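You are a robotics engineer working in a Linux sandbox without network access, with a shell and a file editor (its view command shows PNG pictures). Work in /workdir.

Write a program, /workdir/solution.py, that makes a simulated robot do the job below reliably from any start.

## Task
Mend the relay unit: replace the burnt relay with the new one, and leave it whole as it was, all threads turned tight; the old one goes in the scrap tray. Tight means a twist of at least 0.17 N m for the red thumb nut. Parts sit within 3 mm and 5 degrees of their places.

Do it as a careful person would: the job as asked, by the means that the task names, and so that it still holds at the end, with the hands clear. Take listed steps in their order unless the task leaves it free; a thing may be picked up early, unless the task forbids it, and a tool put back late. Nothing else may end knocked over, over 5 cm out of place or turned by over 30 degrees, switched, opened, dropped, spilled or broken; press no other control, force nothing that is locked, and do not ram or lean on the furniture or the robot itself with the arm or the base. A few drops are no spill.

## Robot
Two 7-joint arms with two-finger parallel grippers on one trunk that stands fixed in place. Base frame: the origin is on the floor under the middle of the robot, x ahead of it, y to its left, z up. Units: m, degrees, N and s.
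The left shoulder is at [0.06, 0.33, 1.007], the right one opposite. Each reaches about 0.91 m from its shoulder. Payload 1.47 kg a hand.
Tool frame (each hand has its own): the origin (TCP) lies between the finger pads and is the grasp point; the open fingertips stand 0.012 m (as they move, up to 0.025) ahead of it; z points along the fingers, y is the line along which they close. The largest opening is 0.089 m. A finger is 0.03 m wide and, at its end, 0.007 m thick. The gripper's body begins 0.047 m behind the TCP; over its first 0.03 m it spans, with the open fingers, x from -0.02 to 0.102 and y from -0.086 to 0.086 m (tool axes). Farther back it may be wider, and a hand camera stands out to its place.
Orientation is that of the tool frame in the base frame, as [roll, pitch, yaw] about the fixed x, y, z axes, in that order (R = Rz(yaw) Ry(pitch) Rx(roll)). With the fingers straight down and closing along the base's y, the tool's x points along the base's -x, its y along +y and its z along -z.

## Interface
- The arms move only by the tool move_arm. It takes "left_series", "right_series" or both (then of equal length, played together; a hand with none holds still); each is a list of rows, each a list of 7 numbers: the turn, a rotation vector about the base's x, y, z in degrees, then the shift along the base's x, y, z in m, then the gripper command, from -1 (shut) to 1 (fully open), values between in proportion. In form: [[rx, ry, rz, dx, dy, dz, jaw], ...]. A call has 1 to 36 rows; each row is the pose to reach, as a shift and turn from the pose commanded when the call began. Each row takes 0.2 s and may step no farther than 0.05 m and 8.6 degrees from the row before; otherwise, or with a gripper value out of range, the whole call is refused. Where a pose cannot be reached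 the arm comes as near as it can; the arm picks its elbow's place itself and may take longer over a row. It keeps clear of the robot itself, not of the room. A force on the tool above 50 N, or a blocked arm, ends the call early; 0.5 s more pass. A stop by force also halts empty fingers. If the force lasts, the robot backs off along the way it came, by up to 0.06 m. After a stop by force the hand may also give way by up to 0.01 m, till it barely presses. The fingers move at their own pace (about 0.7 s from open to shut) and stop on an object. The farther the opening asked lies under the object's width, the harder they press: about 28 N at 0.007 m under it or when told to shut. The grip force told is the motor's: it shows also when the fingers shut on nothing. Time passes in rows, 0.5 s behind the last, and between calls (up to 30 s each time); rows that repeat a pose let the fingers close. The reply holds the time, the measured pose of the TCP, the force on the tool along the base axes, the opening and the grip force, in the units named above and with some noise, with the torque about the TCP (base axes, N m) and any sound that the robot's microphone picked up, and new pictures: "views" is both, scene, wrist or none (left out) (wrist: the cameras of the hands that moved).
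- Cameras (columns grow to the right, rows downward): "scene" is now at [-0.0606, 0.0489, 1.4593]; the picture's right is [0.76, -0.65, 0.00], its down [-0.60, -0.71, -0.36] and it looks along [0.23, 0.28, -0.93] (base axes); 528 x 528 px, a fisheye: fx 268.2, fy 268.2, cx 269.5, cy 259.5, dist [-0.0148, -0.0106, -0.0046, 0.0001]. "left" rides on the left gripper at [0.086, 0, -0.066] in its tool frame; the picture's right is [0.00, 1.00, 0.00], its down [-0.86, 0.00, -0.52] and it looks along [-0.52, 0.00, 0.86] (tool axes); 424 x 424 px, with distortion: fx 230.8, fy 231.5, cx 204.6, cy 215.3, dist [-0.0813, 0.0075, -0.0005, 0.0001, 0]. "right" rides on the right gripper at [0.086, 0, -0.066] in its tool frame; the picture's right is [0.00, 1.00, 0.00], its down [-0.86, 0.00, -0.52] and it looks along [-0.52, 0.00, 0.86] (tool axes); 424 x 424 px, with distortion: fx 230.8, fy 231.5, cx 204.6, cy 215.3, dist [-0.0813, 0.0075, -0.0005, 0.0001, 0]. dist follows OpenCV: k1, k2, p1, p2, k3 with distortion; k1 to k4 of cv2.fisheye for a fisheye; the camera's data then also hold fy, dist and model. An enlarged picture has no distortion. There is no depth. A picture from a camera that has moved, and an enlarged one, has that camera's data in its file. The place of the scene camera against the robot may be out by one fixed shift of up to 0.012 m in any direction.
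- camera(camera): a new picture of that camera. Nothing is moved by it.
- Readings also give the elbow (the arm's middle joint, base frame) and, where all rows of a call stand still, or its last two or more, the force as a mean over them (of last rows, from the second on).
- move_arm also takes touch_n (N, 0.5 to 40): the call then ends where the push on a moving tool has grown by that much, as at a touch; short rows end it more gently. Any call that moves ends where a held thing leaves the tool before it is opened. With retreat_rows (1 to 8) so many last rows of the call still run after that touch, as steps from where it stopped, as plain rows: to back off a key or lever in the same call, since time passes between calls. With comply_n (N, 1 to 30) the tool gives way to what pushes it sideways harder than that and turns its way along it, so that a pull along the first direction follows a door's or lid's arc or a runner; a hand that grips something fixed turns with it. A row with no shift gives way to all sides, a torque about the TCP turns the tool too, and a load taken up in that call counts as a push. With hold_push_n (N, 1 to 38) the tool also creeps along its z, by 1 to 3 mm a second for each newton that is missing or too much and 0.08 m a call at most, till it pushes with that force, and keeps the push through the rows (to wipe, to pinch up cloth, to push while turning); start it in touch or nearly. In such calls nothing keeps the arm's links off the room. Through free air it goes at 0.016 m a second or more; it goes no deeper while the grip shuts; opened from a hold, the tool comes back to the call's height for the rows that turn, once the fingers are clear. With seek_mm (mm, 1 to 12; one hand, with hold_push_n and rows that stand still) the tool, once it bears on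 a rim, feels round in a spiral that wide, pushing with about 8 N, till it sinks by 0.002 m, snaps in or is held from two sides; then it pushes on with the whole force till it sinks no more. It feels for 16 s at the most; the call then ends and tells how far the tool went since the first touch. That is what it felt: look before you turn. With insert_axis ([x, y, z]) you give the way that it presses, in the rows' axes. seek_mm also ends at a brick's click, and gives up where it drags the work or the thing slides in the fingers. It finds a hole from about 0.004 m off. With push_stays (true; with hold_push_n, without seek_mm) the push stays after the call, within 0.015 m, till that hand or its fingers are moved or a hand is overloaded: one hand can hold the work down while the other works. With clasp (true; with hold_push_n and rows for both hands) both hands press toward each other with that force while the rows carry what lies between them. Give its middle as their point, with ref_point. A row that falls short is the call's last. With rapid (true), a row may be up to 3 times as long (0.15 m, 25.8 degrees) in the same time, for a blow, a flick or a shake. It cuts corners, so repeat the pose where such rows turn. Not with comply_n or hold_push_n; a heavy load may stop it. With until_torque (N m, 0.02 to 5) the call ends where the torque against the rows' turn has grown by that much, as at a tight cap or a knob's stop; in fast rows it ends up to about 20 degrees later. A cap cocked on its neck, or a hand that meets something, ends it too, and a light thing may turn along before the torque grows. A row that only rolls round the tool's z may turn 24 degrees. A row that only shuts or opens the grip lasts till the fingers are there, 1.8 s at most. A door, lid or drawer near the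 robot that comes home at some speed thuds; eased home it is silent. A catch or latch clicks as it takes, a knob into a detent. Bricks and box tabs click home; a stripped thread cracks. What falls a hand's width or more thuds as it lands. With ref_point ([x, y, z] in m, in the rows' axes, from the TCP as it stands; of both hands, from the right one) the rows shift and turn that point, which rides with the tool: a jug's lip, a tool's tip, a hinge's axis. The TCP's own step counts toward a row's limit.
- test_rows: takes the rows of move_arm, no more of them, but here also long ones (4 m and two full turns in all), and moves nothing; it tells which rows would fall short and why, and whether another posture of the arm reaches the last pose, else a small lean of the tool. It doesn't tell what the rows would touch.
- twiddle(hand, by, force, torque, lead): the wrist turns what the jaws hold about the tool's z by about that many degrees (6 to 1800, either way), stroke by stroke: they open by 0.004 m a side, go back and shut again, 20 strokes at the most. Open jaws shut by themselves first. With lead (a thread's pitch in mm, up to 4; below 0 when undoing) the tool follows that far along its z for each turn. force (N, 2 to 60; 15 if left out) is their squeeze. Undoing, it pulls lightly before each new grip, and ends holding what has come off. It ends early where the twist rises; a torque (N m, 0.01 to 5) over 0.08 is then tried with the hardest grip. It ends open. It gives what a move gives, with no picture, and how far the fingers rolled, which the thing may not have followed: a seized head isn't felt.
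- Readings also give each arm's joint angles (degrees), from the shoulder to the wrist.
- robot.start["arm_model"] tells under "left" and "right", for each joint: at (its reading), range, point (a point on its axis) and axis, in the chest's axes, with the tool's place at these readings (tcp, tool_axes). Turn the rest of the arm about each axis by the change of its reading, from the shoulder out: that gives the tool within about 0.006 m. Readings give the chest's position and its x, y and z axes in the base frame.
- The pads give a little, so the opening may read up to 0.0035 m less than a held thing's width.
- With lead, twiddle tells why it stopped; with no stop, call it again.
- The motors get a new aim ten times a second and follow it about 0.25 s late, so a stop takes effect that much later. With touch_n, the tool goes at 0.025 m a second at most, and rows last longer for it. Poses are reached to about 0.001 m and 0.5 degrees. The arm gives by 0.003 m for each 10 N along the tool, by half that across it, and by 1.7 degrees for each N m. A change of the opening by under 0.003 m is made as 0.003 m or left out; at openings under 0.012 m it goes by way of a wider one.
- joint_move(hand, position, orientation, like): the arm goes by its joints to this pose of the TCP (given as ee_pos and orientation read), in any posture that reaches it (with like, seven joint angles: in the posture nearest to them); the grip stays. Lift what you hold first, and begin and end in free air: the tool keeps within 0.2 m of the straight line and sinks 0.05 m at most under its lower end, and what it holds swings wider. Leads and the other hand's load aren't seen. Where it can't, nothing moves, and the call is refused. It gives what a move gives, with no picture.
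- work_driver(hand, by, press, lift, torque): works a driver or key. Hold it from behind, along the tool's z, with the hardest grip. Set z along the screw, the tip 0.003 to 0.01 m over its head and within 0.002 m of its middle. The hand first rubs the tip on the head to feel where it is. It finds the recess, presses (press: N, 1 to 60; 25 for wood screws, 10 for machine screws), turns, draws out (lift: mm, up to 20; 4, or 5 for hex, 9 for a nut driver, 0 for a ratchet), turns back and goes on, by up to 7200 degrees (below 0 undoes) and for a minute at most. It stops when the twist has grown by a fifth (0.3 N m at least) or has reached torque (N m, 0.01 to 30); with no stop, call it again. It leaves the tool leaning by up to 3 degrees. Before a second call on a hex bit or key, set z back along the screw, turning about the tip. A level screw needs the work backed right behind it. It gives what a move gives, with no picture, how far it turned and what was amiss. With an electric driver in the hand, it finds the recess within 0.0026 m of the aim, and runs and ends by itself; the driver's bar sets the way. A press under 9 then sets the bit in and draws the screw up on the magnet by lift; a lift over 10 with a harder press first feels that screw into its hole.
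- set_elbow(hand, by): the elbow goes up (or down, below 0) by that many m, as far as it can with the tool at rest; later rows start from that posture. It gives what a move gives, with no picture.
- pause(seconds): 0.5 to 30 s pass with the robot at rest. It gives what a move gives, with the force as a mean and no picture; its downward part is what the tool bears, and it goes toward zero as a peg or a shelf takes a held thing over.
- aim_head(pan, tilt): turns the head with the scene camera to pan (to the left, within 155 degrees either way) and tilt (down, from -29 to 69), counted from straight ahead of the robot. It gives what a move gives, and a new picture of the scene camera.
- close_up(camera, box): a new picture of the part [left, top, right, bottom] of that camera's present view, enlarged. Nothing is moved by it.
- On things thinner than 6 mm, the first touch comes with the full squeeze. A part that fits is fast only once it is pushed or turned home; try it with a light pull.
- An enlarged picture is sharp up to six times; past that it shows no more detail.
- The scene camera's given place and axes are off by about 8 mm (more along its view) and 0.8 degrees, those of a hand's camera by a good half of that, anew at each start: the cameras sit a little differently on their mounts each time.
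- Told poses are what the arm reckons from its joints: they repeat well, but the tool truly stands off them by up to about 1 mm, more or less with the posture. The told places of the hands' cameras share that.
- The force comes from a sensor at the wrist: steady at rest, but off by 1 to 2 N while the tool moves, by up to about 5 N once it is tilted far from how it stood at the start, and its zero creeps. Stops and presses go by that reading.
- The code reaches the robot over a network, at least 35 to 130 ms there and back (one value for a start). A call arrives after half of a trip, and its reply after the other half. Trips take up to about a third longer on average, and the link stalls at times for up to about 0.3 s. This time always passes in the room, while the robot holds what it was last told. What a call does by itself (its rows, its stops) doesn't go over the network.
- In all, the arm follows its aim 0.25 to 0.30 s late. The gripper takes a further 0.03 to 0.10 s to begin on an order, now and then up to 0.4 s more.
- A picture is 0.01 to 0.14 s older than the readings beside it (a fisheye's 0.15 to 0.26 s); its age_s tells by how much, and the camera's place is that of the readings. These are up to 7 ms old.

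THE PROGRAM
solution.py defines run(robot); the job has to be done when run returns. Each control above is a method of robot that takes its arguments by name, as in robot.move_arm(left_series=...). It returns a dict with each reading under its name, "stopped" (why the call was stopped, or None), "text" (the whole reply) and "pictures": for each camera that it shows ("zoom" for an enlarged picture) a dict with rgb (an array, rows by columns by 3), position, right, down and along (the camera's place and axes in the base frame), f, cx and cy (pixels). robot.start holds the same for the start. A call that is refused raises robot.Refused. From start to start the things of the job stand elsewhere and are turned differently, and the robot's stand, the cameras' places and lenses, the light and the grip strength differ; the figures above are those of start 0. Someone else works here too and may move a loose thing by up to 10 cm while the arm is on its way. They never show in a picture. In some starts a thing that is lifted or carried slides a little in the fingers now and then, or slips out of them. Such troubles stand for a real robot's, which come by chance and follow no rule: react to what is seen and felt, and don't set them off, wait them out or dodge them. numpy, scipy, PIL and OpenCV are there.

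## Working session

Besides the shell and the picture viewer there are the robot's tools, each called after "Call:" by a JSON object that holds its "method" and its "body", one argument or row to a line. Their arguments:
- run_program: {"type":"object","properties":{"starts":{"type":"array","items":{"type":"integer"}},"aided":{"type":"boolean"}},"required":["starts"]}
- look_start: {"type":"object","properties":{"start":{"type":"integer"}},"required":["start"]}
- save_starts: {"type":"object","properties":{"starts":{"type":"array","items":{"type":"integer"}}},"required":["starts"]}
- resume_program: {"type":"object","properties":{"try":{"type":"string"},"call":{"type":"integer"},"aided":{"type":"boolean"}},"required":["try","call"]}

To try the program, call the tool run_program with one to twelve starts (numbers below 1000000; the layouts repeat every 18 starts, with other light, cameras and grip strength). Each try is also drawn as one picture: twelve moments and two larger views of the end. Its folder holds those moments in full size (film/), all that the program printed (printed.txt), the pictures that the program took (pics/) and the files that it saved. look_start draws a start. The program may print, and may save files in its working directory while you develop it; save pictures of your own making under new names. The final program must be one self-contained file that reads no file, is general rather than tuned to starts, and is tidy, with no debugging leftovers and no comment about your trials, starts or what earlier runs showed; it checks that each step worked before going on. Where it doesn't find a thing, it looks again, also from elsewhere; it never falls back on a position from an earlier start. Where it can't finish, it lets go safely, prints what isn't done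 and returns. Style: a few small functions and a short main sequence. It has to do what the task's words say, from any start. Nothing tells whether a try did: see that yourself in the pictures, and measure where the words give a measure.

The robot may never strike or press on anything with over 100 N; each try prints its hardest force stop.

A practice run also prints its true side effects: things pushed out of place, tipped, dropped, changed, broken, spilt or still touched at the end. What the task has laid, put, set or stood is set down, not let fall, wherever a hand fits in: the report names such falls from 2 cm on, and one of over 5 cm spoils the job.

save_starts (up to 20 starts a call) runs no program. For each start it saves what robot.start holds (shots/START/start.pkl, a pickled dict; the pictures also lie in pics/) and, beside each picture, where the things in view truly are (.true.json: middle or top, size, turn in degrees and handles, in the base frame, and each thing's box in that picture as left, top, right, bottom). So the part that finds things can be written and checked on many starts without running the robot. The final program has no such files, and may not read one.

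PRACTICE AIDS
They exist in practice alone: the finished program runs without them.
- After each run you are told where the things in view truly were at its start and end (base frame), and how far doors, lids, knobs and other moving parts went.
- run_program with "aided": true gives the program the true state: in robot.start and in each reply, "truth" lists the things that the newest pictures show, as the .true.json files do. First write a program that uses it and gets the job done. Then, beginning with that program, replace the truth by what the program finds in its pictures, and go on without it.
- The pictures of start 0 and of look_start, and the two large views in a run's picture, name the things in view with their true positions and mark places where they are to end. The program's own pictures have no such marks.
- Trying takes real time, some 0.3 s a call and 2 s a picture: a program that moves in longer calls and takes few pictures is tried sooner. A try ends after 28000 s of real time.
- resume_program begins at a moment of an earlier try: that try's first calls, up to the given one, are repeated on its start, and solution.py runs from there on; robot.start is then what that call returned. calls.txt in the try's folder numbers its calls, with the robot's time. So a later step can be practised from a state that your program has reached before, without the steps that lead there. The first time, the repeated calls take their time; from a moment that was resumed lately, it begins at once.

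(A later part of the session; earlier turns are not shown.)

```bash
cd /workdir && wc -l dev/src/*.py && cat dev/src/a_see.py
```

```text
  268 dev/src/a_see.py
  124 dev/src/b_arm.py
  345 dev/src/c_site.py
  194 dev/src/d_job.py
  931 total
"""Mend the relay unit: nuts off, cover off, swap the relay, cover on, nuts tight.

Places are in metres in the base frame, angles in degrees. A hand's attitude is (yaw, tilt, roll):
at (0, 0, 0) its fingers point down and close along y, and its camera is on the robot's side.
"""
import itertools
from collections import namedtuple

import cv2
import numpy as np
from scipy import ndimage, optimize
from scipy.spatial import ConvexHull
from scipy.spatial.transform import Rotation

X, Y, Z = np.eye(3)
BENCH = 0.74                # rough height of the bench; the true one is found by touch
STUD_SPACING = 0.134
SOCKET_SPACING = 0.042
NUT_LEVEL = 0.074           # heights over the bench of the parts' middles on the whole unit
COVER_LEVEL = 0.0435
RELAY_LEVEL = 0.0475
THREAD_LENGTH = 0.005
PITCH_MM = 0.8
TIGHT = 0.25                # N m
WIDEST = 0.0889
FINGERTIP = 0.0245          # ahead of the TCP when shut
WORK_YAW = 90               # the fingers close across the unit
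NUT_YAW = 75
TIP_YAW = 115               # a thing is stood up by taking it at the first tilt and leaving it at the second
TIP_TILTS = (-25, 65)

Pose = namedtuple('Pose', 'pos rot')
Grasp = namedtuple('Grasp', 'arm offset attitude opening')


class Trouble(Exception):
    """A step went wrong; another try may put it right."""


# ---------------------------------------------------------------- shapes

def turn(yaw, tilt=0, roll=0):
    return Rotation.from_euler('ZYX', [yaw, tilt, roll], degrees=True)


def heading(vector):
    return np.degrees(np.arctan2(vector[1], vector[0]))


def yaw_of(pose):
    axis = pose.rot.apply(Y)
    return heading(axis) - 90 if abs(axis[2]) < 0.7 else heading(pose.rot.apply(X))


def upright(pose):
    return pose.rot.apply(Z)[2] > 0.9


def apart(a, b):
    return np.linalg.norm((a - b)[:2])


def at_height(point, z):
    return np.array([point[0], point[1], z])


def placed(points, pose):
    return pose.rot.apply(points) + pose.pos


def local(points, pose):
    return pose.rot.inv().apply(points - pose.pos)


def box(length, width, low, high):
    return np.array(list(itertools.product((-length / 2, length / 2), (-width / 2, width / 2), (low, high))))


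def cylinder(radius, low, high):
    return np.array([[radius * np.cos(a), radius * np.sin(a), z]
                     for a in np.linspace(0, 2 * np.pi, 20, endpoint=False) for z in (low, high)])


def filled(corners, spacing=0.006):
    """A grid of points that fills the box round the corners."""
    axes = [np.linspace(a, b, int(np.ceil((b - a) / spacing)) + 1) for a, b in zip(corners.min(0), corners.max(0))]
    return np.array(list(itertools.product(*axes)))


class Kind:
    """A kind of thing, in its own frame: z is up when it is fitted, and the fingers close along y.

    corners: its convex coloured part; body: a box round all of it; rests: the ways it can lie, as
    (tilt, roll, height of its middle); grip: how far over its middle the TCP holds it.
    """

    def __init__(self, name, colour, corners, body=None, rests=(), grip=0, black_base=False):
        self.name, self.colour, self.corners, self.rests, self.grip = name, colour, corners, rests, grip
        self.body = corners if body is None else body
        self.width = np.ptp(self.body[:, 1])
        self.hull = ConvexHull(corners)
        self.coloured = (self.hull.equations[:, 2] > -0.9) | (not black_base)

    def outline(self, view, pose):
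        """Pixels of the edges round the coloured faces in view: start, end, and a point on the inner side."""
        shown = (self.hull.equations @ np.append(local(view.eye, pose), 1) > 0) & self.coloured
        face, corner = np.nonzero(shown[:, None] & ~shown[self.hull.neighbors])
        pixels = view.project(placed(self.corners, pose))
        return [pixels[self.hull.simplices[face, (corner + k) % 3]] for k in (1, 2, 0)]


RELAY_BODY = box(0.028, 0.028, -0.0245, 0.0125)
RELAY_RESTS = [(0, 0, 0.0245), (90, 0, 0.014), (180, 0, 0.0125)]
BLADES = filled(box(0.014, 0.014, -0.023, -0.015), 0.003)
KEY_BAR = filled(box(0.01, 0.002, 0.0125, 0.0125), 0.001) - 0.0087 * Y
NEW = Kind('new relay', 'orange', box(0.0274, 0.0274, -0.0112, 0.0124), RELAY_BODY, RELAY_RESTS, 0.0175, True)
BURNT = Kind('burnt relay', 'sooty', NEW.corners, RELAY_BODY, RELAY_RESTS, 0.0175, True)
NUT = Kind('nut', 'red', cylinder(0.0121, -0.002, 0.007), box(0.024, 0.024, -0.007, 0.007),
           [(0, 0, 0.007), (90, 0, 0.012)], 0.0215)
COVER = Kind('cover', 'clear', box(0.156, 0.052, -0.0235, 0.0235), None, [(0, 0, 0.0235), (0, 90, 0.026)], 0.0245)
HOLE = Kind('hole in the cover', 'bare', cylinder(0.0035, 0.023, 0.0235) - STUD_SPACING / 2 * X)
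TRAY = Kind('tray', 'yellow', box(0.107, 0.087, -0.011, 0.011), None, [(0, 0, 0.011)])


# ---------------------------------------------------------------- seeing

def tint_of(rgb):
    return 2 * (rgb[..., 0] + 1.0) / (rgb[..., 1] + 2.0 + rgb[..., 2])


def colour_masks(rgb, bench_tint):
    """Images from 0 to 1. The clear cover shows only by making the teal bench less teal."""
    rgb = cv2.GaussianBlur(rgb.astype(np.float32), (0, 0), 0.9)
    hue, saturation, value = np.moveaxis(cv2.cvtColor(rgb, cv2.COLOR_RGB2HSV), 2, 0)
    hue = (hue + 90) % 360 - 90
    tint = tint_of(rgb) - bench_tint
    masks = {'red': (hue > -25) & (hue < 13) & (saturation > 0.35),
             'orange': (hue > 14) & (hue < 40) & (saturation > 0.3),
             'yellow': (hue > 40) & (hue < 80) & (saturation > 0.35),
             'sooty': (hue > -30) & (hue < 40) & (saturation < 0.65) & (value < 90),
             'teal': (hue > 140) & (hue < 215) & (tint < 0.09),
             'pale': (tint > 0.2) & (saturation < 0.3) & (value > 75),
             'film': (tint > 0.08) & (tint < 0.24) & (value > 50),
             'clear': np.clip((tint + 0.02) / 0.17, 0, 1),
             'bare': np.clip((0.2 - tint) / 0.25, 0, 1),
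             'bright': value / 255}
    return {name: mask.astype(np.float32) for name, mask in masks.items()}


def sample(image, pixels):
    return ndimage.map_coordinates(image, [pixels[..., 1], pixels[..., 0]], order=1, mode='nearest')


def opened(mask, span):
    return cv2.morphologyEx(np.uint8(mask > 0.5), cv2.MORPH_OPEN, np.ones((span, span))) > 0


def paint(image, pixels, value):
    cv2.fillConvexPoly(image, cv2.convexHull(np.int32(np.round(pixels))), float(value))


class View:
    """A picture's camera, corrected by the measured error of its mount, and the picture's colour masks."""

    def __init__(self, picture, mount, masks=None):
        self.picture, self.masks = picture, masks
        told = np.array([picture['right'], picture['down'], picture['along']])
        self.axes = Rotation.from_rotvec(mount[:3]).as_matrix() @ told
        self.eye = picture['position'] + mount[3:] @ told
        self.focal = picture['f']
        self.centre = np.array([picture['cx'], picture['cy']])

    def project(self, points):
        seen = (points - self.eye) @ self.axes.T
        return self.centre + self.focal * seen[..., :2] / np.maximum(seen[..., 2:], 0.01)

    def onto(self, pixels, z):
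        rays = (pixels - self.centre) / self.focal @ self.axes[:2] + self.axes[2]
        return self.eye + rays * (z - self.eye[2]) / np.minimum(rays[..., 2:], -0.01)

    def scale(self, point):
        """Pixels per metre at a point."""
        return self.focal / max((point - self.eye) @ self.axes[2], 0.01)

    def read(self, colour, points):
        return sample(self.masks[colour], self.project(points))


def outline_match(image, outline, reach):
    """How much more the image holds just inside an outline than just outside it, from -1 to 1."""
    start, end, inner = outline
    lengths = np.linalg.norm(end - start, axis=1) + 1e-9
    normals = (end - start)[:, ::-1] * [1, -1] / lengths[:, None]
    inward = reach * normals * np.sign(np.sum(normals * (inner - start), axis=1))[:, None]
    points = start + (end - start) * np.linspace(0.04, 0.96, 12)[:, None, None]
    inside, outside = sample(image, np.array([points + inward, points - inward]))
    return (inside - outside).mean(axis=0) @ lengths / (lengths.sum() + 1e-9)


def fit(kind, view, pose, shifts, turns=(), reaches=(0.004, 0.002, 0.001)):
    """Shift and turn a pose along the given axes till the thing's outline lies on the picture's."""
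    radius = np.linalg.norm(kind.corners, axis=1).max()
    shifts, turns = np.reshape(shifts, (-1, 3)), np.reshape(turns, (-1, 3))

    def moved(step):
        return Pose(pose.pos + step[:len(shifts)] @ shifts,
                    Rotation.from_rotvec(step[len(shifts):] @ turns / radius) * pose.rot)

    for reach in reaches:
        pixels = max(reach * view.scale(pose.pos), 1.5)
        image = cv2.GaussianBlur(view.masks[kind.colour], (0, 0), 0.6 * pixels)
        simplex = reach * np.eye(len(shifts) + len(turns) + 1)[:, 1:]
        best = optimize.minimize(lambda step: -outline_match(image, kind.outline(view, moved(step)), pixels),
                                 simplex[0], method='Nelder-Mead',
                                 options={'initial_simplex': simplex, 'xatol': reach / 30, 'fatol': 1, 'maxfev': 200})
        pose = moved(best.x)
    return pose, -best.fun


def blobs(kind, view, level, allowed=1):
    """Places at that height where the picture has a patch of the kind's colour and about its size."""
    size = np.sort(np.ptp(kind.body, axis=0))
    span = int(np.clip(0.25 * size[0] * view.scale(view.onto(view.centre, level)), 2, 15))
    mask = opened(view.masks['film' if kind is COVER else kind.colour] * allowed, span)
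    _, _, stats, middles = cv2.connectedComponentsWithStats(np.uint8(mask))
    points = view.onto(middles[1:], level)
    shares = [area / (size[1] * size[2] * view.scale(p) ** 2) for area, p in zip(stats[1:, cv2.CC_STAT_AREA], points)]
    return [points[i] for i in np.argsort(np.abs(np.log(shares))) if 0.2 < shares[i] < 3]


def centred(kind, view, point, pose):
    """The pose, shifted at its height so that its outline lies round the point in the picture."""
    start, end, _ = kind.outline(view, pose)
    if len(start) == 0:
        return pose
    middle = np.average((start + end) / 2, axis=0, weights=np.linalg.norm(end - start, axis=1))
    return Pose(view.onto(view.project(pose.pos) + view.project(point) - middle, pose.pos[2]), pose.rot)


def resting_pose(kind, view, point, floor):
    """The way and the place in which a thing near the point lies on the floor, and how well that fits."""
    reach = 0.008 if kind in (COVER, TRAY) else 0.004
    pixels = reach * view.scale(point)
    image = cv2.GaussianBlur(view.masks[kind.colour], (0, 0), 0.6 * pixels)
    results = []
    for tilt, roll, height in kind.rests:
        pos = view.onto(view.project(point), floor + height)
        for side in (0, 90, 180, 270) if tilt == 90 else (0, 90):
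            guesses = [centred(kind, view, point, Pose(pos, turn(side + yaw, tilt, roll))) for yaw in range(0, 90, 10)]
            guess = max(guesses, key=lambda guess: outline_match(image, kind.outline(view, guess), pixels))
            pose, score = fit(kind, view, guess, [X, Y], [Z], (reach, 0.002, 0.001))
            results.append((score + blade_bonus(kind, view, pose), score, pose))
    _, score, pose = max(results, key=lambda result: result[0])
    return (keyed(view, pose) if kind is NEW and upright(pose) else pose), score


def blade_bonus(kind, view, pose):
    """A relay's body looks alike from several sides; its brass blades tell how it lies."""
    if kind not in (NEW, BURNT):
        return 0
    blades = placed(BLADES, pose)
    return 0.5 * view.read('yellow', blades).mean() - 0.25 * view.read('teal', blades).mean()


def keyed(view, pose):
    """An upright relay's pose, turned by the dark bar on its top that shows which way it plugs in."""
    poses = [Pose(pose.pos, turn(yaw) * pose.rot) for yaw in (0, 90, 180, 270)]
    return min(poses, key=lambda turned: view.read('bright', placed(KEY_BAR, turned)).mean())
```

```bash
cd /workdir && cat dev/src/b_arm.py dev/src/c_site.py
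```

```text
# ---------------------------------------------------------------- moving

class Arm:
    """One arm with its hand and camera. self.load is the kind it holds, self.held its pose in the hand."""

    DOWN = Rotation.from_euler('y', 180, degrees=True)

    def __init__(self, robot, side):
        self.robot, self.side = robot, side
        self.sign = 1 if side == 'left' else -1
        self.shoulder = np.array([0.06, 0.33 * self.sign, 1.007])
        self.opening, self.load, self.held = WIDEST, None, None
        self.mount, self.bench_tint = np.zeros(6), 0.6
        self.note(robot.start)
        self.first_pose, self.first_view = self.pose, View(robot.start['pictures'][side], self.mount)

    def note(self, reply):
        """Take in a reply's readings; returns why the call stopped, or ''."""
        self.pos = np.array(reply[self.side + '_ee_pos'])
        self.pose = Pose(self.pos, Rotation.from_euler('xyz', reply[self.side + '_orientation'], degrees=True) * self.DOWN)
        self.attitude = self.pose.rot.as_euler('ZYX', degrees=True)
        wound = heading(self.pos - self.shoulder) + self.sign * (reply[self.side + '_joint angles'][6] + 180)
        self.attitude[0] += 360 * round((wound - self.attitude[0]) / 360)
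        self.gap = reply[self.side + '_finger_gap']
        if self.load and self.gap < self.load.width - 0.008:
            name, self.load = self.load.name, None
            raise Trouble(f'the {name} slipped out of the fingers')
        return reply['stopped'] or ''

    def call(self, control, **arguments):
        return self.note(getattr(self.robot, control)(hand=self.side, **arguments))

    def play(self, poses, **options):
        jaw = 2 * min(self.opening / WIDEST, 1) - 1
        rows = [[*(pose.rot * self.pose.rot.inv()).as_rotvec(degrees=True), *(pose.pos - self.pos), jaw] for pose in poses]
        return self.note(self.robot.move_arm(**{self.side + '_series': np.array(rows).tolist()}, **options))

    def follow(self, route, step=0.03, **options):
        """Go through waypoints (x, y, z, yaw, tilt, roll) in rows no longer than step."""
        route = np.vstack([np.append(self.pos, self.attitude), route])
        legs = np.diff(route, axis=0)
        costs = np.maximum(np.linalg.norm(legs[:, :3], axis=1) / step, np.abs(legs[:, 3:]).sum(axis=1) / 7.5)
        marks = np.append(0, np.cumsum(costs + 1e-6))
        stops = np.linspace(0, marks[-1], int(np.ceil(marks[-1])) + 1)[1:]
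        rows = np.transpose([np.interp(stops, marks, column) for column in route.T])
        most = 22 if np.ptp(route[:, 3]) > 160 else 36
        for part in np.array_split(rows, -(-len(rows) // most)):
            stopped = self.play([Pose(row[:3], turn(*row[3:])) for row in part], **options)
            if stopped and not options:
                raise Trouble(f'the {self.side} arm was stopped: {stopped}')
            if stopped:
                return stopped
        return ''

    def go(self, pos, attitude=None, **options):
        return self.follow([np.append(pos, self.attitude if attitude is None else attitude)], **options)

    def settle(self, pos, attitude):
        for _ in range(3):
            self.go(pos, attitude, step=0.01)
            if np.linalg.norm(self.pos - pos) < 0.0003:
                break

    def feel(self, z, force=2.5, step=0.001):
        """Go straight up or down to that height; true if something stopped the hand before."""
        return bool(self.go(at_height(self.pos, z), step=step, touch_n=force))

    def jaws(self, opening):
        self.opening, self.load = opening, None
        self.play([self.pose])

    def grip(self, kind, pose):
        self.jaws(0)
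        if not -0.005 < self.gap - kind.width < 0.012:
            raise Trouble(f'the fingers missed the {kind.name}')
        self.load, self.held = kind, Pose(local(pose.pos, self.pose) * [1, 0, 1], self.pose.rot.inv() * pose.rot)

    def release(self):
        self.jaws(self.gap + 0.014)
        self.go(self.pos + 0.035 * Z)

    def look(self, point=None, size=0.04):
        """An undistorted picture: the whole view, or the part within size of a point."""
        first = self.first_view
        frame = np.array(first.picture['rgb'].shape[1::-1])
        middle, half = frame / 2, frame.min() / 2
        if point is not None:
            point = placed(local(point, self.pose), self.first_pose)
            off = first.project(point) - first.centre
            off *= 1 + first.picture['dist'][0] * min(off @ off / first.focal ** 2, 2)
            half = np.clip(size * first.scale(point), 36, half)
            middle = np.clip(first.centre + off, half, frame - half)
        corners = np.append(middle - half, middle + half).astype(int).tolist()
        picture = self.robot.close_up(camera=self.side, box=corners)['pictures']['zoom']
        return View(picture, self.mount, colour_masks(picture['rgb'], self.bench_tint))

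    def overreach(self, pos, attitude):
        """By how much a pose lies beyond the arm's easy reach."""
        wrist = pos + 0.247 * turn(*attitude).apply(Z) - self.shoulder
        return np.hypot(np.hypot(*wrist[:2]) - 0.076, wrist[2]) - 0.635

    def within_reach(self, pos, attitude):
        inward = (self.shoulder - pos) * [1, 1, 0]
        while self.overreach(pos, attitude) > -0.01:
            pos = pos + 0.01 * inward
        return pos

    def wound(self, pos, yaw):
        """The yaw within the wrist's one turn, and how far it is from the wrist's stop."""
        stop = heading(pos - self.shoulder)
        angle = self.sign * (yaw - stop) % 360
        return stop + self.sign * angle, min(angle, 360 - angle)

    def shape(self, opening):
        """Points on the underside of the hand, the wrist and the load, from the TCP."""
        slabs = [box(0.032, opening + 0.016, -0.0255, -0.0255), box(0.032, opening + 0.03, -0.008, -0.008),
                 box(0.04, opening + 0.08, 0.02, 0.02), box(0.122, 0.04, 0.047, 0.047) - 0.041 * X,
                 box(0.07, 0.1, 0.07, 0.07), box(0.11, 0.11, 0.11, 0.11) + 0.01 * X, box(0.1, 0.1, 0.2, 0.2)]
        points = [filled(slab) for slab in slabs]
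        if self.load:
            points.append(placed(filled(self.load.body, 0.01), self.held))
        return np.vstack(points)


class Site:
    """Both arms, the unit's pose, and maps of the bench round it as it was last seen."""

    CELL = 0.0025
    CARD_SLOPE = 2.6

    def __init__(self, left, right, studs):
        self.left, self.right = left, right
        self.corner = at_height(np.mean(studs, axis=0) - [0.35, 0.45, 0], 0)
        self.untouched = {COVER, BURNT}
        self.socket = None
        self.measure(studs)

    def measure(self, studs):
        """Set the unit's pose from the middles of its two tight nuts, the left one first."""
        self.studs = studs
        self.unit = Pose(np.mean(studs, axis=0) - NUT_LEVEL * Z, turn(heading(studs[0] - studs[1]) - 90))
        self.level, self.yaw = self.unit.pos[2], yaw_of(self.unit)

    def at(self, x, y, z=0):
        return placed([x, y, z], self.unit)

    def cells(self, points):
        return (points - self.corner)[..., 1::-1] / self.CELL

    def unit_boxes(self):
        posts = [box(0.025, 0.025, 0, 0.081) + side * STUD_SPACING / 2 * Y for side in (1, -1)]
        boxes = [box(0.024, 0.205, 0, 0.006), box(0.058, 0.17, 0, 0.022), box(0.052, 0.156, 0, 0.067)] + posts
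        return [placed(corners, self.unit) for corners in boxes]

    def remap(self, view):
        """Map the free bench, the loose things, the leaning card and the wall from a high view."""
        self.view = view
        grid = at_height(self.corner, self.level) + self.CELL * np.moveaxis(np.indices((260, 380, 1)), 0, -1)[:, :, 0]
        teal = opened(view.read('teal', grid), 4)
        self.bench = np.zeros(teal.shape)
        paint(self.bench, np.argwhere(teal)[:, ::-1], 1)
        self.room = ndimage.distance_transform_edt(~opened(~teal, 2)) * self.CELL
        tray = view.read('yellow', grid) > 0.5
        self.loose = np.select([self.room > 0, view.read('red', grid) > 0.3, ndimage.binary_erosion(tray, iterations=5), tray],
                               [0, 0.015, 0.004, 0.023], 0.04)
        self.loose = ndimage.grey_opening(self.loose, 3)
        self.forget(np.vstack(self.unit_boxes()))
        patches, _ = ndimage.label(opened((view.read('pale', grid) > 0.5) * self.loose * self.bench > 0, 3))
        card = (patches > 0) & (np.bincount(patches.ravel())[patches] * self.CELL ** 2 > 0.004)
        self.tall = self.CARD_SLOPE * self.CELL * np.cumsum(np.maximum.accumulate(card), axis=0).clip(0, 42)
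        self.bench[self.tall > 0.02] = 0
        self.tall[:, np.nonzero(teal)[1].max():] = 1

    def forget(self, corners):
        """Take a thing off the map of loose things."""
        middle = corners.mean(axis=0)
        grown = corners + 0.004 * np.sign(corners - middle)
        paint(self.loose, self.cells(self.view.onto(self.view.project(grown), self.level)), 0)

    def open_bench(self, view):
        """The pixels of a picture that look at the bench beside the unit."""
        pixels = np.moveaxis(np.indices(view.masks['teal'].shape)[::-1], 0, -1)
        mask = sample(self.bench, self.cells(view.onto(pixels, self.level)))
        for corners in self.unit_boxes()[2:]:
            paint(mask, view.project(corners), 0)
        return mask

    def heights(self, margin):
        heights = np.maximum(self.loose, self.tall)
        for corners in self.unit_boxes():
            paint(heights, self.cells(corners), corners[:, 2].max() - self.level)
        return self.level + ndimage.grey_dilation(heights, 2 * round(margin / self.CELL) + 1)

    def lowest(self, heights, shape, pos, attitude):
        """The lowest height of the TCP over this place at which the shape clears everything."""
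        points = turn(*attitude).apply(shape)
        return np.max(sample(heights, self.cells(points + pos)) - points[:, 2])

    def travel(self, arm, pos, attitude, margin=0.01):
        """Go to a pose, or as low over it as is clear, rising on the way over what is there."""
        start, end = np.append(arm.pos, arm.attitude), np.append(pos, attitude)
        route = np.linspace(start, end, 2 + int(max(apart(start, end) / 0.008, np.abs(end - start)[3:].max() / 5)))
        heights, shape = self.heights(margin), arm.shape(max(arm.gap, arm.opening))
        need = np.maximum(route[:, 2], [self.lowest(heights, shape, w[:3], w[3:]) + margin for w in route])
        route[:, 2] = np.minimum(np.maximum.accumulate(need), np.maximum.accumulate(need[::-1])[::-1])
        if route[:, 2].max() > self.level + 0.42:
            raise Trouble('the way is blocked')
        arm.follow(route, step=0.018 if arm.load else 0.035)

    def free_spot(self, arm, wish, attitude, height, radius, length=0):
        """The clear place nearest to the wish where the arm can leave a thing, long along its hand's x."""
        heights, shape = self.heights(0.01), arm.shape(0.05)
        along = turn(attitude[0]).apply(np.outer([-0.5, -0.25, 0, 0.25, 0.5], length * X))
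        spots = filled(box(0.4, 0.6, 0, 0), 0.01) + self.at(-0.1, 0, height)
        spots = spots[sample(self.room, self.cells(spots[:, None] + along)).min(axis=1) > radius]
        for spot in sorted(spots, key=lambda spot: apart(spot, wish)):
            if (self.lowest(heights, shape, spot, attitude) < spot[2] + 0.005
                    and self.left.overreach(spot, (0, 0, 0)) < -0.01 and arm.overreach(spot, attitude) < 0):
                return spot
        raise Trouble('there is no free place on the bench')


# ---------------------------------------------------------------- finding

def rest(arm):
    """Lift the hand away from the work, with the elbow up and the wrist in the middle of its turn."""
    if arm.pos[2] < BENCH + 0.3:
        arm.go(at_height(arm.pos, arm.pos[2] + 0.06))
    arm.go([0.42, 0.27 * arm.sign, BENCH + 0.34], (arm.attitude[0], 0, 0))


def unwind(arm):
    pos = [0.42, 0.15 * arm.sign, BENCH + 0.35]
    arm.go(pos, (arm.attitude[0], 0, 0))
    arm.call('joint_move', position=pos, orientation=[180, 0, -90 * arm.sign], like=[27, -15, 0, 115, 0, 78, -63])


def find_nuts(arm):
    """The two nuts on the unit, the left one first; those printed on the card have no bench round them."""
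    arm.jaws(0)
    for x, y in ((0.47, 0.18), (0.55, 0.05), (0.4, 0.25)):
        arm.go([x, y, BENCH + 0.35], (0, 0, 0))
        view = arm.look()
        arm.bench_tint = np.median(tint_of(view.picture['rgb'])[view.masks['teal'] > 0])
        ring = cylinder(0.03, 0, 0)
        reds = [p for p in blobs(NUT, view, BENCH + NUT_LEVEL) if view.read('teal', p + ring).mean() > 0.15]
        for pair in itertools.combinations(reds, 2):
            if abs(apart(*pair) - STUD_SPACING) < 0.012 and view.read('pale', np.mean(pair, axis=0) + ring).mean() < 0.5:
                return sorted(pair, key=lambda p: -p[1]), view
    raise Trouble('the unit is not to be seen')


def sight_nut(arm, stud):
    view = arm.look(stud, 0.03)
    found = [p for p in blobs(NUT, view, stud[2]) if apart(p, stud) < 0.025]
    if not found:
        raise Trouble('a nut on the unit is not to be seen')
    return view.picture, fit(NUT, view, Pose(found[0], turn(0)), [X, Y, (found[0] - view.eye) / 0.1])[0].pos


def solve_mount(sightings, studs):
    """The camera's mounting error and the nuts' places that agree with all sightings (picture, place, stud)."""
    def errors(guess):
        nuts = np.column_stack([guess[6:].reshape(2, 2), [studs[0][2]] * 2])
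        result = [*guess[:3] / 0.007, *guess[3:6] / 0.005, (apart(*nuts) - STUD_SPACING) / 0.0005]
        for picture, place, index in sightings:
            told, true = View(picture, np.zeros(6)), View(picture, guess[:6])
            result += [*(true.project(nuts[index]) - told.project(place)) / told.focal / 0.0015,
                       np.log(true.scale(nuts[index]) / told.scale(place)) / (0.08 * np.linalg.norm(place - told.eye))]
        return result

    best = optimize.least_squares(errors, np.r_[np.zeros(6), studs[0][:2], studs[1][:2]], x_scale=0.01, loss='soft_l1').x
    return best[:6], [np.append(place, studs[0][2]) for place in best[6:].reshape(2, 2)]


def cover_top(site):
    """Touch the middle of the unit with shut fingers; how far over the seated cover's top that was."""
    arm, top = site.left, site.at(0, 0, COVER_LEVEL + 0.0235 + FINGERTIP)
    arm.opening = 0
    site.travel(arm, top + 0.03 * Z, (site.yaw + WORK_YAW, 0, 0))
    arm.feel(top[2] + 0.012, step=0.003) or arm.feel(top[2] - 0.012, 2)
    rise = arm.pos[2] - top[2]
    arm.go(arm.pos + 0.02 * Z)
    return rise


def find_unit(left, right):
    """Find the unit, and measure it and the left camera's mount by looking from several sides and by touch."""
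    left.mount = np.zeros(6)
    studs, view = find_nuts(left)
    site = Site(left, right, studs)
    site.remap(view)
    sightings = [(*sight_nut(left, studs[index]), index) for index in (0, 1)]
    left.opening = 0.07
    for index, yaw in ((1, 0), (1, 130), (0, 130), (0, 65), (0, 0)):
        site.travel(left, studs[index] + 0.05 * Z, (yaw, 0, 0))
        sightings.append((*sight_nut(left, studs[index]), index))
    rise = cover_top(site)
    if abs(rise) > 0.011:
        raise Trouble('the top of the unit was not felt')
    left.mount, studs = solve_mount(sightings, [stud + rise * Z for stud in studs])
    site.measure(studs)
    return site


def lookouts(site):
    """Views of the bench from above, first from where it is mapped anew, then from elsewhere."""
    arm = site.left
    for number, (x, y, yaw) in enumerate(((-0.12, 0.05, 0), (-0.12, 0.05, 0), (0, -0.08, 60), (0.02, 0.15, 110))):
        arm.opening = 0
        site.travel(arm, arm.within_reach(site.at(x, y, 0.35 if yaw == 0 else 0.28), (yaw, 0, 0)), (yaw, 0, 0))
        view = arm.look()
        if yaw == 0:
            site.remap(view)
        yield view


def inspect(site, kind, point):
    """The pose of a thing on the bench near the point from close by, or None if it isn't there."""
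    arm, results = site.left, []
    arm.opening = 0.07
    for yaw in (80, 10):
        site.travel(arm, arm.within_reach(at_height(point, site.level + 0.16), (yaw, 0, 0)), (yaw, 0, 0))
        view = arm.look(point, 0.035 + np.abs(kind.body).max())
        near = [p for p in blobs(kind, view, point[2], site.open_bench(view)) if apart(p, point) < 0.04]
        if near:
            in_tray = kind is not TRAY and view.read('yellow', near[0] + cylinder(0.028, 0, 0)).mean() > 0.5
            results.append(resting_pose(kind, view, near[0], site.level + 0.004 * in_tray))
            if results[-1][1] > 0.62:
                break
    pose, score = max(results, key=lambda result: result[1], default=(None, 0))
    return pose if score > 0.35 else None


def find(site, kind):
    """The pose of a loose thing of that kind on the bench, or None."""
    for view in lookouts(site):
        for point in blobs(kind, view, site.level + np.ptp(kind.body[:, 2]) / 2, site.open_bench(view))[:2]:
            pose = inspect(site, kind, point)
            if pose:
                return pose
    return None


# ---------------------------------------------------------------- picking and placing

def plan_grasp(site, kind, pose, arms, tilt=0, exact=False):
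    """The clearest way to take a thing, or None. An exact grasp is centred and doesn't lean."""
    heights, plans = site.heights(0.0025), []
    yaws = range(0, 360, 30) if kind is NUT and upright(pose) else (0, 180)
    for arm, spare in itertools.product(arms, (0.018, 0.008)):
        shape = arm.shape(kind.width + spare)
        for yaw, shift, lean in itertools.product(yaws, *([[0], [0]] if exact else [(0, -0.007, 0.007), (0, 10, 20)])):
            yaw, from_stop = arm.wound(pose.pos, yaw_of(pose) + yaw)
            outward = np.radians(heading(pose.pos - arm.shoulder) - yaw)
            attitude = (yaw, tilt - lean * np.cos(outward), lean * np.sin(outward))
            pos = pose.pos + turn(*attitude).apply([shift, 0, kind.grip])
            if from_stop < 12 or arm.overreach(pos + 0.02 * Z, attitude) > 0 or tilt and abs(yaw - TIP_YAW) > 50:
                continue
            rise = max(0, site.lowest(heights, shape, pos, attitude) + 0.0015 - pos[2])
            if not exact or rise < (0.004 if tilt else 0.002):
                cost = rise / 0.002 + lean / 5 + abs(shift) / 0.004 + (spare < 0.01) + (arm is site.right)
                offset = pos + min(rise, 0.2 * kind.width) * Z - pose.pos
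                plans.append((cost + abs(arm.sign * yaw - WORK_YAW) / 200, Grasp(arm, offset, attitude, kind.width + spare)))
    return min(plans, key=lambda plan: plan[0], default=(0, None))[1]


def pick(site, kind, pose, grasp):
    """Come over the thing, see that it's still there, take it and lift it a little."""
    arm = grasp.arm
    arm.opening = grasp.opening
    site.travel(arm, pose.pos + grasp.offset + 0.055 * Z, grasp.attitude)
    seen, score = fit(kind, arm.look(pose.pos, 0.02 + np.abs(kind.body).max()), pose, [X, Y], [Z], (0.006, 0.003, 0.001))
    if score < 0.2 or apart(seen.pos, pose.pos) > 0.012:
        raise Trouble(f'the {kind.name} is no longer where it was')
    if arm is site.left and kind is not COVER and score > 0.5:
        pose = Pose(seen.pos, pose.rot)
    goal = pose.pos + grasp.offset
    arm.go(at_height(goal, max(goal[2] + 0.035, arm.pos[2] - 0.02)), grasp.attitude)
    if arm.go(goal, grasp.attitude, step=0.004, touch_n=4) and arm.pos[2] > goal[2] + 0.004:
        raise Trouble(f'the fingers met something over the {kind.name}')
    arm.grip(kind, pose)
    if arm.feel(arm.pos[2] + 0.008, 8, 0.004):
        raise Trouble(f'the {kind.name} is stuck')


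def put(site, arm, place, attitude):
    """Carry the load over a place, lower it till it bears, and let go."""
    bottom = turn(*attitude).apply(placed(arm.load.body, arm.held))[:, 2].min()
    goal = at_height(place - turn(*attitude).apply(arm.held.pos), site.level - bottom)
    site.travel(arm, goal, attitude)
    arm.feel(goal[2] + 0.009, 4, 0.004) or arm.feel(goal[2] - 0.012)
    arm.release()


def make_ready(site, kind):
    """Bring a loose thing upright to where the left hand can take it exactly; returns its pose and that grasp."""
    for _ in range(5):
        pose = find(site, kind)
        if pose is None:
            raise Trouble(f'the {kind.name} is not to be seen')
        site.forget(placed(kind.body, pose))
        grasp = plan_grasp(site, kind, pose, [site.left], 0 if upright(pose) else TIP_TILTS[0], exact=True)
        if grasp and upright(pose):
            return pose, grasp
        if grasp and kind is not COVER and turn(grasp.attitude[0]).apply(X) @ pose.rot.apply(Z) < 0.5:
            attitude = (TIP_YAW, TIP_TILTS[1], 0)
        else:
            grasp = plan_grasp(site, kind, pose, [site.left, site.right])
            if grasp is None:
                raise Trouble(f'the {kind.name} is out of reach')
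            yaw = grasp.attitude[0] - yaw_of(pose) + (WORK_YAW if upright(pose) else TIP_YAW + 180)
            attitude = (grasp.arm.wound(site.at(-0.15, -0.08), yaw)[0], grasp.attitude[1], 0)
        spot = site.free_spot(grasp.arm, site.at(-0.15, -0.08), attitude, 0.032, 0.06, 0.11 * (kind is COVER))
        if grasp.arm is site.right:
            rest(site.left)
            unwind(site.right)
        pick(site, kind, pose, grasp)
        put(site, grasp.arm, spot, attitude)
        if grasp.arm is site.right:
            rest(site.right)
    raise Trouble(f'the {kind.name} will not stand up')


def look_in_hand(arm):
    """Measure where the load sits along the fingers, since it may have slid."""
    kind, axes = arm.load, arm.pose.rot.as_matrix().T
    pose = Pose(placed(arm.held.pos, arm.pose), arm.pose.rot * arm.held.rot)
    if kind is COVER:
        view = arm.look(pose.pos - 0.05 * axes[0] + 0.02 * Z, 0.045)
        pose = Pose(pose.pos, arm.pose.rot)
        pose, _ = fit(COVER, view, pose, [axes[2]])
        tries = [fit(HOLE, view, Pose(pose.pos + shift * axes[0], pose.rot), axes[:2], (), (0.002, 0.001))
                 for shift in (-0.008, -0.004, 0, 0.004, 0.008)]
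        pose, score = max(tries, key=lambda result: result[1])
    else:
        pose, score = fit(kind, arm.look(pose.pos, 0.032), pose, axes)
    if score > 0.2:
        arm.held = Pose(local(pose.pos, arm.pose) * [1, 0, 1], arm.held.rot)


def bring(site, kind, seat, yaw):
    """Fetch a loose thing and hold it exactly over its seat; returns the TCP's place when it's seated."""
    arm = site.left
    pose, grasp = make_ready(site, kind)
    if kind is NEW:
        yaw += grasp.attitude[0] - yaw_of(pose)
    attitude = (arm.wound(seat, yaw)[0], 0, 0)
    pick(site, kind, pose, grasp)
    site.travel(arm, site.at(-0.06, local(seat, site.unit)[1], 0.11 + kind.grip), attitude)
    look_in_hand(arm)
    site.travel(arm, seat - turn(*attitude).apply(arm.held.pos), attitude)
    if kind is NUT:
        look_in_hand(arm)
    goal = seat - turn(*attitude).apply(arm.held.pos)
    arm.settle(at_height(goal, arm.pos[2]), attitude)
    return goal


def seat(arm, goal, travel, force):
    """Lower the load onto its seat, feeling round for it if it stops short; true if it's home."""
    if not arm.feel(goal[2] + travel, 3, 0.004):
        arm.settle(at_height(goal, arm.pos[2]), (arm.attitude[0], 0, 0))
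        arm.feel(goal[2] - 0.004)
    if arm.pos[2] > goal[2] + 0.003:
        arm.play([arm.pose] * 5, hold_push_n=force, seek_mm=4)
    return arm.pos[2] < goal[2] + 0.003
```

```bash
cd /workdir && cat dev/src/d_job.py; cat dev/tl.py; cat dev/t_site.py
```

```text
# ---------------------------------------------------------------- the steps

def take_from_unit(site, kind, pose, rise):
    """Grip a fitted part across the unit and draw it straight up."""
    arm, attitude = site.left, (site.yaw + WORK_YAW, 0, 0)
    goal = pose.pos + kind.grip * Z
    arm.opening = kind.width + 0.018
    site.travel(arm, goal, attitude)
    arm.settle(at_height(goal, arm.pos[2]), attitude)
    if arm.feel(goal[2], 4, 0.004) and arm.pos[2] > goal[2] + 0.004:
        raise Trouble(f'the fingers met something over the {kind.name}')
    arm.grip(kind, pose)
    site.untouched.discard(kind)
    if arm.feel(goal[2] + rise, 8 if kind is COVER else 30, 0.004):
        raise Trouble(f'the {kind.name} is stuck')


def nut_rise(site, stud):
    """How far the nut on a stud stands over its seat, or None if there's none."""
    arm = site.left
    arm.opening = 0.038
    site.travel(arm, stud + 0.05 * Z, (NUT_YAW, 0, 0))
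    pose, score = fit(NUT, arm.look(stud, 0.03), Pose(stud + 0.003 * Z, turn(0)), [Z])
    return pose.pos[2] - stud[2] if score > 0.5 else None


def twiddle(site, stud, rise, **arguments):
    arm, goal = site.left, stud + (NUT.grip + max(rise, 0)) * Z
    if arm.go(goal, (NUT_YAW, 0, 0), step=0.004, touch_n=4):
        raise Trouble('the fingers met the nut')
    arm.settle(goal, (NUT_YAW, 0, 0))
    return arm.call('twiddle', force=30, **arguments)


def take_nut_off(site, index):
    arm, stud = site.left, site.studs[index]
    next(lookouts(site))
    spot = site.free_spot(arm, site.at(-0.06, 0.13 * (1 - 2 * index)), (NUT_YAW, 0, 0), 0.03, 0.035)
    for _ in range(6):
        rise = nut_rise(site, stud)
        if rise is None:
            return
        if 'come off' in twiddle(site, stud, rise, by=-1080, lead=-PITCH_MM):
            arm.grip(NUT, Pose(arm.pos - NUT.grip * Z, turn(0)))
            if not arm.feel(stud[2] + 0.017 + NUT.grip, 5, 0.002):
                return put(site, arm, spot, (NUT_YAW, 0, 0))
            arm.release()
    raise Trouble('the nut does not come off')


def take_cover_off(site):
    arm, attitude = site.left, (site.yaw + WORK_YAW, 0, 0)
    rise = 0
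    if COVER in site.untouched:
        next(lookouts(site))
    elif find(site, COVER):
        return
    else:
        rise = cover_top(site)
    spot = site.free_spot(arm, site.at(-0.09, 0), attitude, 0.048, 0.045, 0.12)
    take_from_unit(site, COVER, Pose(site.at(0, 0, COVER_LEVEL + max(rise, 0)), turn(*attitude)), 0.066 - max(rise, 0))
    put(site, arm, spot, attitude)


def view_sockets(site):
    arm = site.left
    arm.opening = 0.07
    site.travel(arm, site.at(0, 0.03, 0.15), (site.yaw + WORK_YAW, 0, 0))
    return arm.look(site.at(0, 0, 0.06), 0.075)


def find_burnt_socket(site):
    """Which relay is burnt; its neighbours show which way round the new one goes in."""
    view, top = view_sockets(site), filled(box(0.02, 0.02, 0.0125, 0.0125), 0.002)
    relays = [Pose(site.at(0, k * SOCKET_SPACING, RELAY_LEVEL), site.unit.rot) for k in (-1, 0, 1)]
    relays.sort(key=lambda pose: np.median(view.read('bright', placed(top, pose))))
    if any(view.read('orange', placed(top, pose)).mean() < 0.5 for pose in relays[1:]):
        raise Trouble('the relays are not to be seen')
    site.socket = Pose(relays[0].pos, keyed(view, relays[2]).rot)


def scrap_old_relay(site):
    arm = site.left
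    tray = find(site, TRAY)
    if tray is None:
        raise Trouble('the tray is not to be seen')
    pose = None if BURNT in site.untouched else find(site, BURNT)
    if pose and np.all(np.abs(local(pose.pos, tray))[:2] < [0.042, 0.032]):
        return
    if pose:
        site.forget(placed(BURNT.body, pose))
        grasp = plan_grasp(site, BURNT, pose, [arm])
        if grasp is None:
            raise Trouble('the burnt relay is out of reach')
        pick(site, BURNT, pose, grasp)
    else:
        take_from_unit(site, BURNT, site.socket, 0.02)
    attitude = (WORK_YAW, arm.attitude[1], 0)
    site.travel(arm, arm.within_reach(tray.pos + [0, 0.03, 0.11], attitude), attitude)
    tray, score = fit(TRAY, arm.look(tray.pos, 0.1), tray, [X, Y], [Z], (0.01, 0.004, 0.002))
    if score < 0.3:
        raise Trouble('the tray is no longer where it was')
    put(site, arm, tray.pos, attitude)
    scrap_old_relay(site)


def plug_in_new_relay(site):
    arm = site.left
    goal = bring(site, NEW, site.socket.pos, yaw_of(site.socket))
    if not seat(arm, goal, 0.017, 22):
        raise Trouble('the new relay does not go in')
    if not arm.feel(arm.pos[2] + 0.01, 9, 0.0006):
        raise Trouble('the new relay is not fast')
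    arm.feel(goal[2] - 0.008, 20)
    arm.release()


def put_cover_on(site):
    arm = site.left
    goal = bring(site, COVER, site.at(0, 0, COVER_LEVEL), site.yaw + WORK_YAW)
    if not seat(arm, goal, 0.016, 8):
        raise Trouble('the cover does not go down')
    arm.release()
    if abs(cover_top(site)) > 0.002:
        raise Trouble('the cover is not seated')


def put_nut_on(site, index):
    arm, stud = site.left, site.studs[index]
    for _ in range(8):
        rise = nut_rise(site, stud)
        if rise is None:
            goal = bring(site, NUT, stud + THREAD_LENGTH * Z, NUT_YAW + 45)
            if not seat(arm, goal, 0.011, 8):
                raise Trouble('the nut does not go onto its stud')
            arm.go(arm.pos, (NUT_YAW - 60, 0, 0), hold_push_n=4)
            arm.release()
        elif 'torque' in twiddle(site, stud, rise, by=1080, lead=PITCH_MM, torque=TIGHT):
            if abs(nut_rise(site, stud) or 0) < 0.0012:
                return
    raise Trouble('the nut does not get tight')


def let_go(site):
    """Set down what a hand still holds, and get both hands clear."""
    for arm in (site.left, site.right):
        if arm.load and not arm.feel(arm.pos[2] + 0.02, 8, 0.004):
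            attitude = (arm.attitude[0], arm.attitude[1], 0)
            put(site, arm, site.free_spot(arm, site.at(-0.12, 0), attitude, 0.04, 0.04, 0.12 * (arm.load is COVER)), attitude)
        elif arm.pos[2] < site.level + 0.15:
            arm.release()
    rest(site.right)


def attempt(site, step, *arguments):
    for _ in range(5):
        try:
            step(site, *arguments)
            return True
        except (Trouble, site.left.robot.Refused) as trouble:
            print(f'{trouble}; looking again')
        try:
            let_go(site)
        except (Trouble, site.left.robot.Refused) as trouble:
            print(trouble)
    return False


STEPS = [('stand the new relay up', make_ready, NEW),
         ('take the left nut off', take_nut_off, 0),
         ('take the right nut off', take_nut_off, 1),
         ('take the cover off', take_cover_off),
         ('find the burnt relay', find_burnt_socket),
         ('put the burnt relay in the scrap tray', scrap_old_relay),
         ('plug the new relay in', plug_in_new_relay),
         ('put the cover on', put_cover_on),
         ('tighten the left nut', put_nut_on, 0),
         ('tighten the right nut', put_nut_on, 1)]


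def run(robot):
    left, right = Arm(robot, 'left'), Arm(robot, 'right')
    rest(right)
    unwind(left)
    site = find_unit(left, right)
    for number, (_, *step) in enumerate(STEPS):
        if not attempt(site, *step):
            print('Not done:', '; '.join(name for name, *_ in STEPS[number:]))
            break
    else:
        print('The relay unit is mended.')
    rest(left)
import sys,glob,pickle,time,importlib.util
import numpy as np, cv2
from PIL import Image
np.set_printoptions(suppress=True,precision=4,linewidth=200)
src=''.join(open(f).read() for f in sorted(glob.glob('/workdir/dev/src/*.py')))
exec(compile(src,'src','exec'),globals())
def load(f): return pickle.load(open(f,'rb'))
def btint(d):
    rgb=load(glob.glob(d+'/*survey.pkl')[0])['pic']['rgb'].astype(float); t=tint_of(rgb); return np.median(t[(t<0.75)&(rgb[...,1]>50)])
def draw(view,items,size=300,colour=None):
    im=view.picture['rgb'].copy()
    if colour: im=(im*0.6+view.masks[colour][...,None]*100).astype(np.uint8)
    for pts,c in items:
        h=cv2.convexHull((view.project(pts)*16).astype(np.int32)); cv2.polylines(im,[h],True,c,1,cv2.LINE_AA,4)
    return cv2.resize(im,(size,size),interpolation=cv2.INTER_AREA)
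def sheet(ims,cols,name='dev/m.png'):
    while len(ims)%cols: ims.append(np.zeros_like(ims[0]))
    Image.fromarray(np.vstack([np.hstack(ims[i:i+cols]) for i in range(0,len(ims),cols)])).save('/workdir/'+name)
from tl import *
M=load('dev/mounts.pkl'); ims=[]
class FakeRobot:
    def __init__(s,i): s.start=load(f'shots/{i}/start.pkl')
for d in sorted(glob.glob('runs/007_*')):
    i=int(d.split('start')[1]); rb=FakeRobot(i); L,R=Arm(rb,'left'),Arm(rb,'right'); bt=btint(d)
    D=load(d+'/001_first.pkl'); view=View(D['pic'],np.zeros(6),colour_masks(D['pic']['rgb'],0.6))
    L.jaws=lambda *a:0; L.go=lambda *a:0; L.look=lambda:view
    studs,_=find_nuts(L)
    T={t['name']:t for t in load(d+'/002_survey.pkl')['truth'] if t.get('tilt',0)>45 or t['name']!='relay'}
    site=Site(L,R,studs); U=np.array(T['clear relay cover']['centre']); e=(site.unit.pos-U)[:2]
    site.measure([at_height(U+s*0.067*Y,0.814) for s in (1,-1)])
    D=load(d+'/002_survey.pkl'); view=View(D['pic'],M[d],colour_masks(D['pic']['rgb'],L.bench_tint)); t0=time.time(); site.remap(view); t1=time.time()-t0
    ob=site.open_bench(view)
    found={K.name:[p[:2].round(3).tolist() for p in blobs(K,view,0.755,ob)] for K in (NEW,TRAY,NUT,BURNT,COVER)}
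    t=[t for t in load(d+'/011_lying.pkl')['truth'] if t['name']=='relay' and t['tilt']>45][0]
    pose=Pose(np.array(t['centre'])-0.006*turn(t['yaw']).apply(X),turn(t['yaw']+180,90)); site.forget(placed(NEW.body,pose))
    t0=time.time(); g1=plan_grasp(site,NEW,pose,[L],-25,True); g2=plan_grasp(site,NEW,pose,[L,R]); t2=time.time()-t0
    f=lambda g: g and (g.arm.side,(g.offset*1e3).round(1).tolist(),np.round(g.attitude).tolist(),round(g.opening,3))
    t0=time.time()
    sp=[site.free_spot(L,site.at(-0.15,-0.08),(115,65,0),0.032,0.06),site.free_spot(L,site.at(-0.09,0),(90,0,0),0.048,0.045,0.12)]+[site.free_spot(L,site.at(-0.06,y),(75,0,0),0.03,0.035) for y in (0.13,-0.13)]
    print(i,U[:2],e,round(L.bench_tint,3),{k:v for k,v in found.items() if v},'\n    ',t['yaw'],f(g1),f(g2),[(p-U)[:2].round(2).tolist() for p in sp],np.round([t1,t2,time.time()-t0],1))
    h=site.heights(0)-0.74; im=cv2.applyColorMap(np.uint8(np.clip(np.sqrt(np.maximum(h,0)/0.3),0,1)*255),cv2.COLORMAP_TURBO)[...,::-1].copy()
    im[site.bench==0]//=2
    for p in sp: cv2.circle(im,tuple(int(c) for c in site.cells(p)),4,(255,255,255),-1)
    cv2.circle(im,tuple(int(c) for c in site.cells(pose.pos)),4,(255,128,0),-1)
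    ims.append(im[::-1,::-1])
sheet(ims,4)
```

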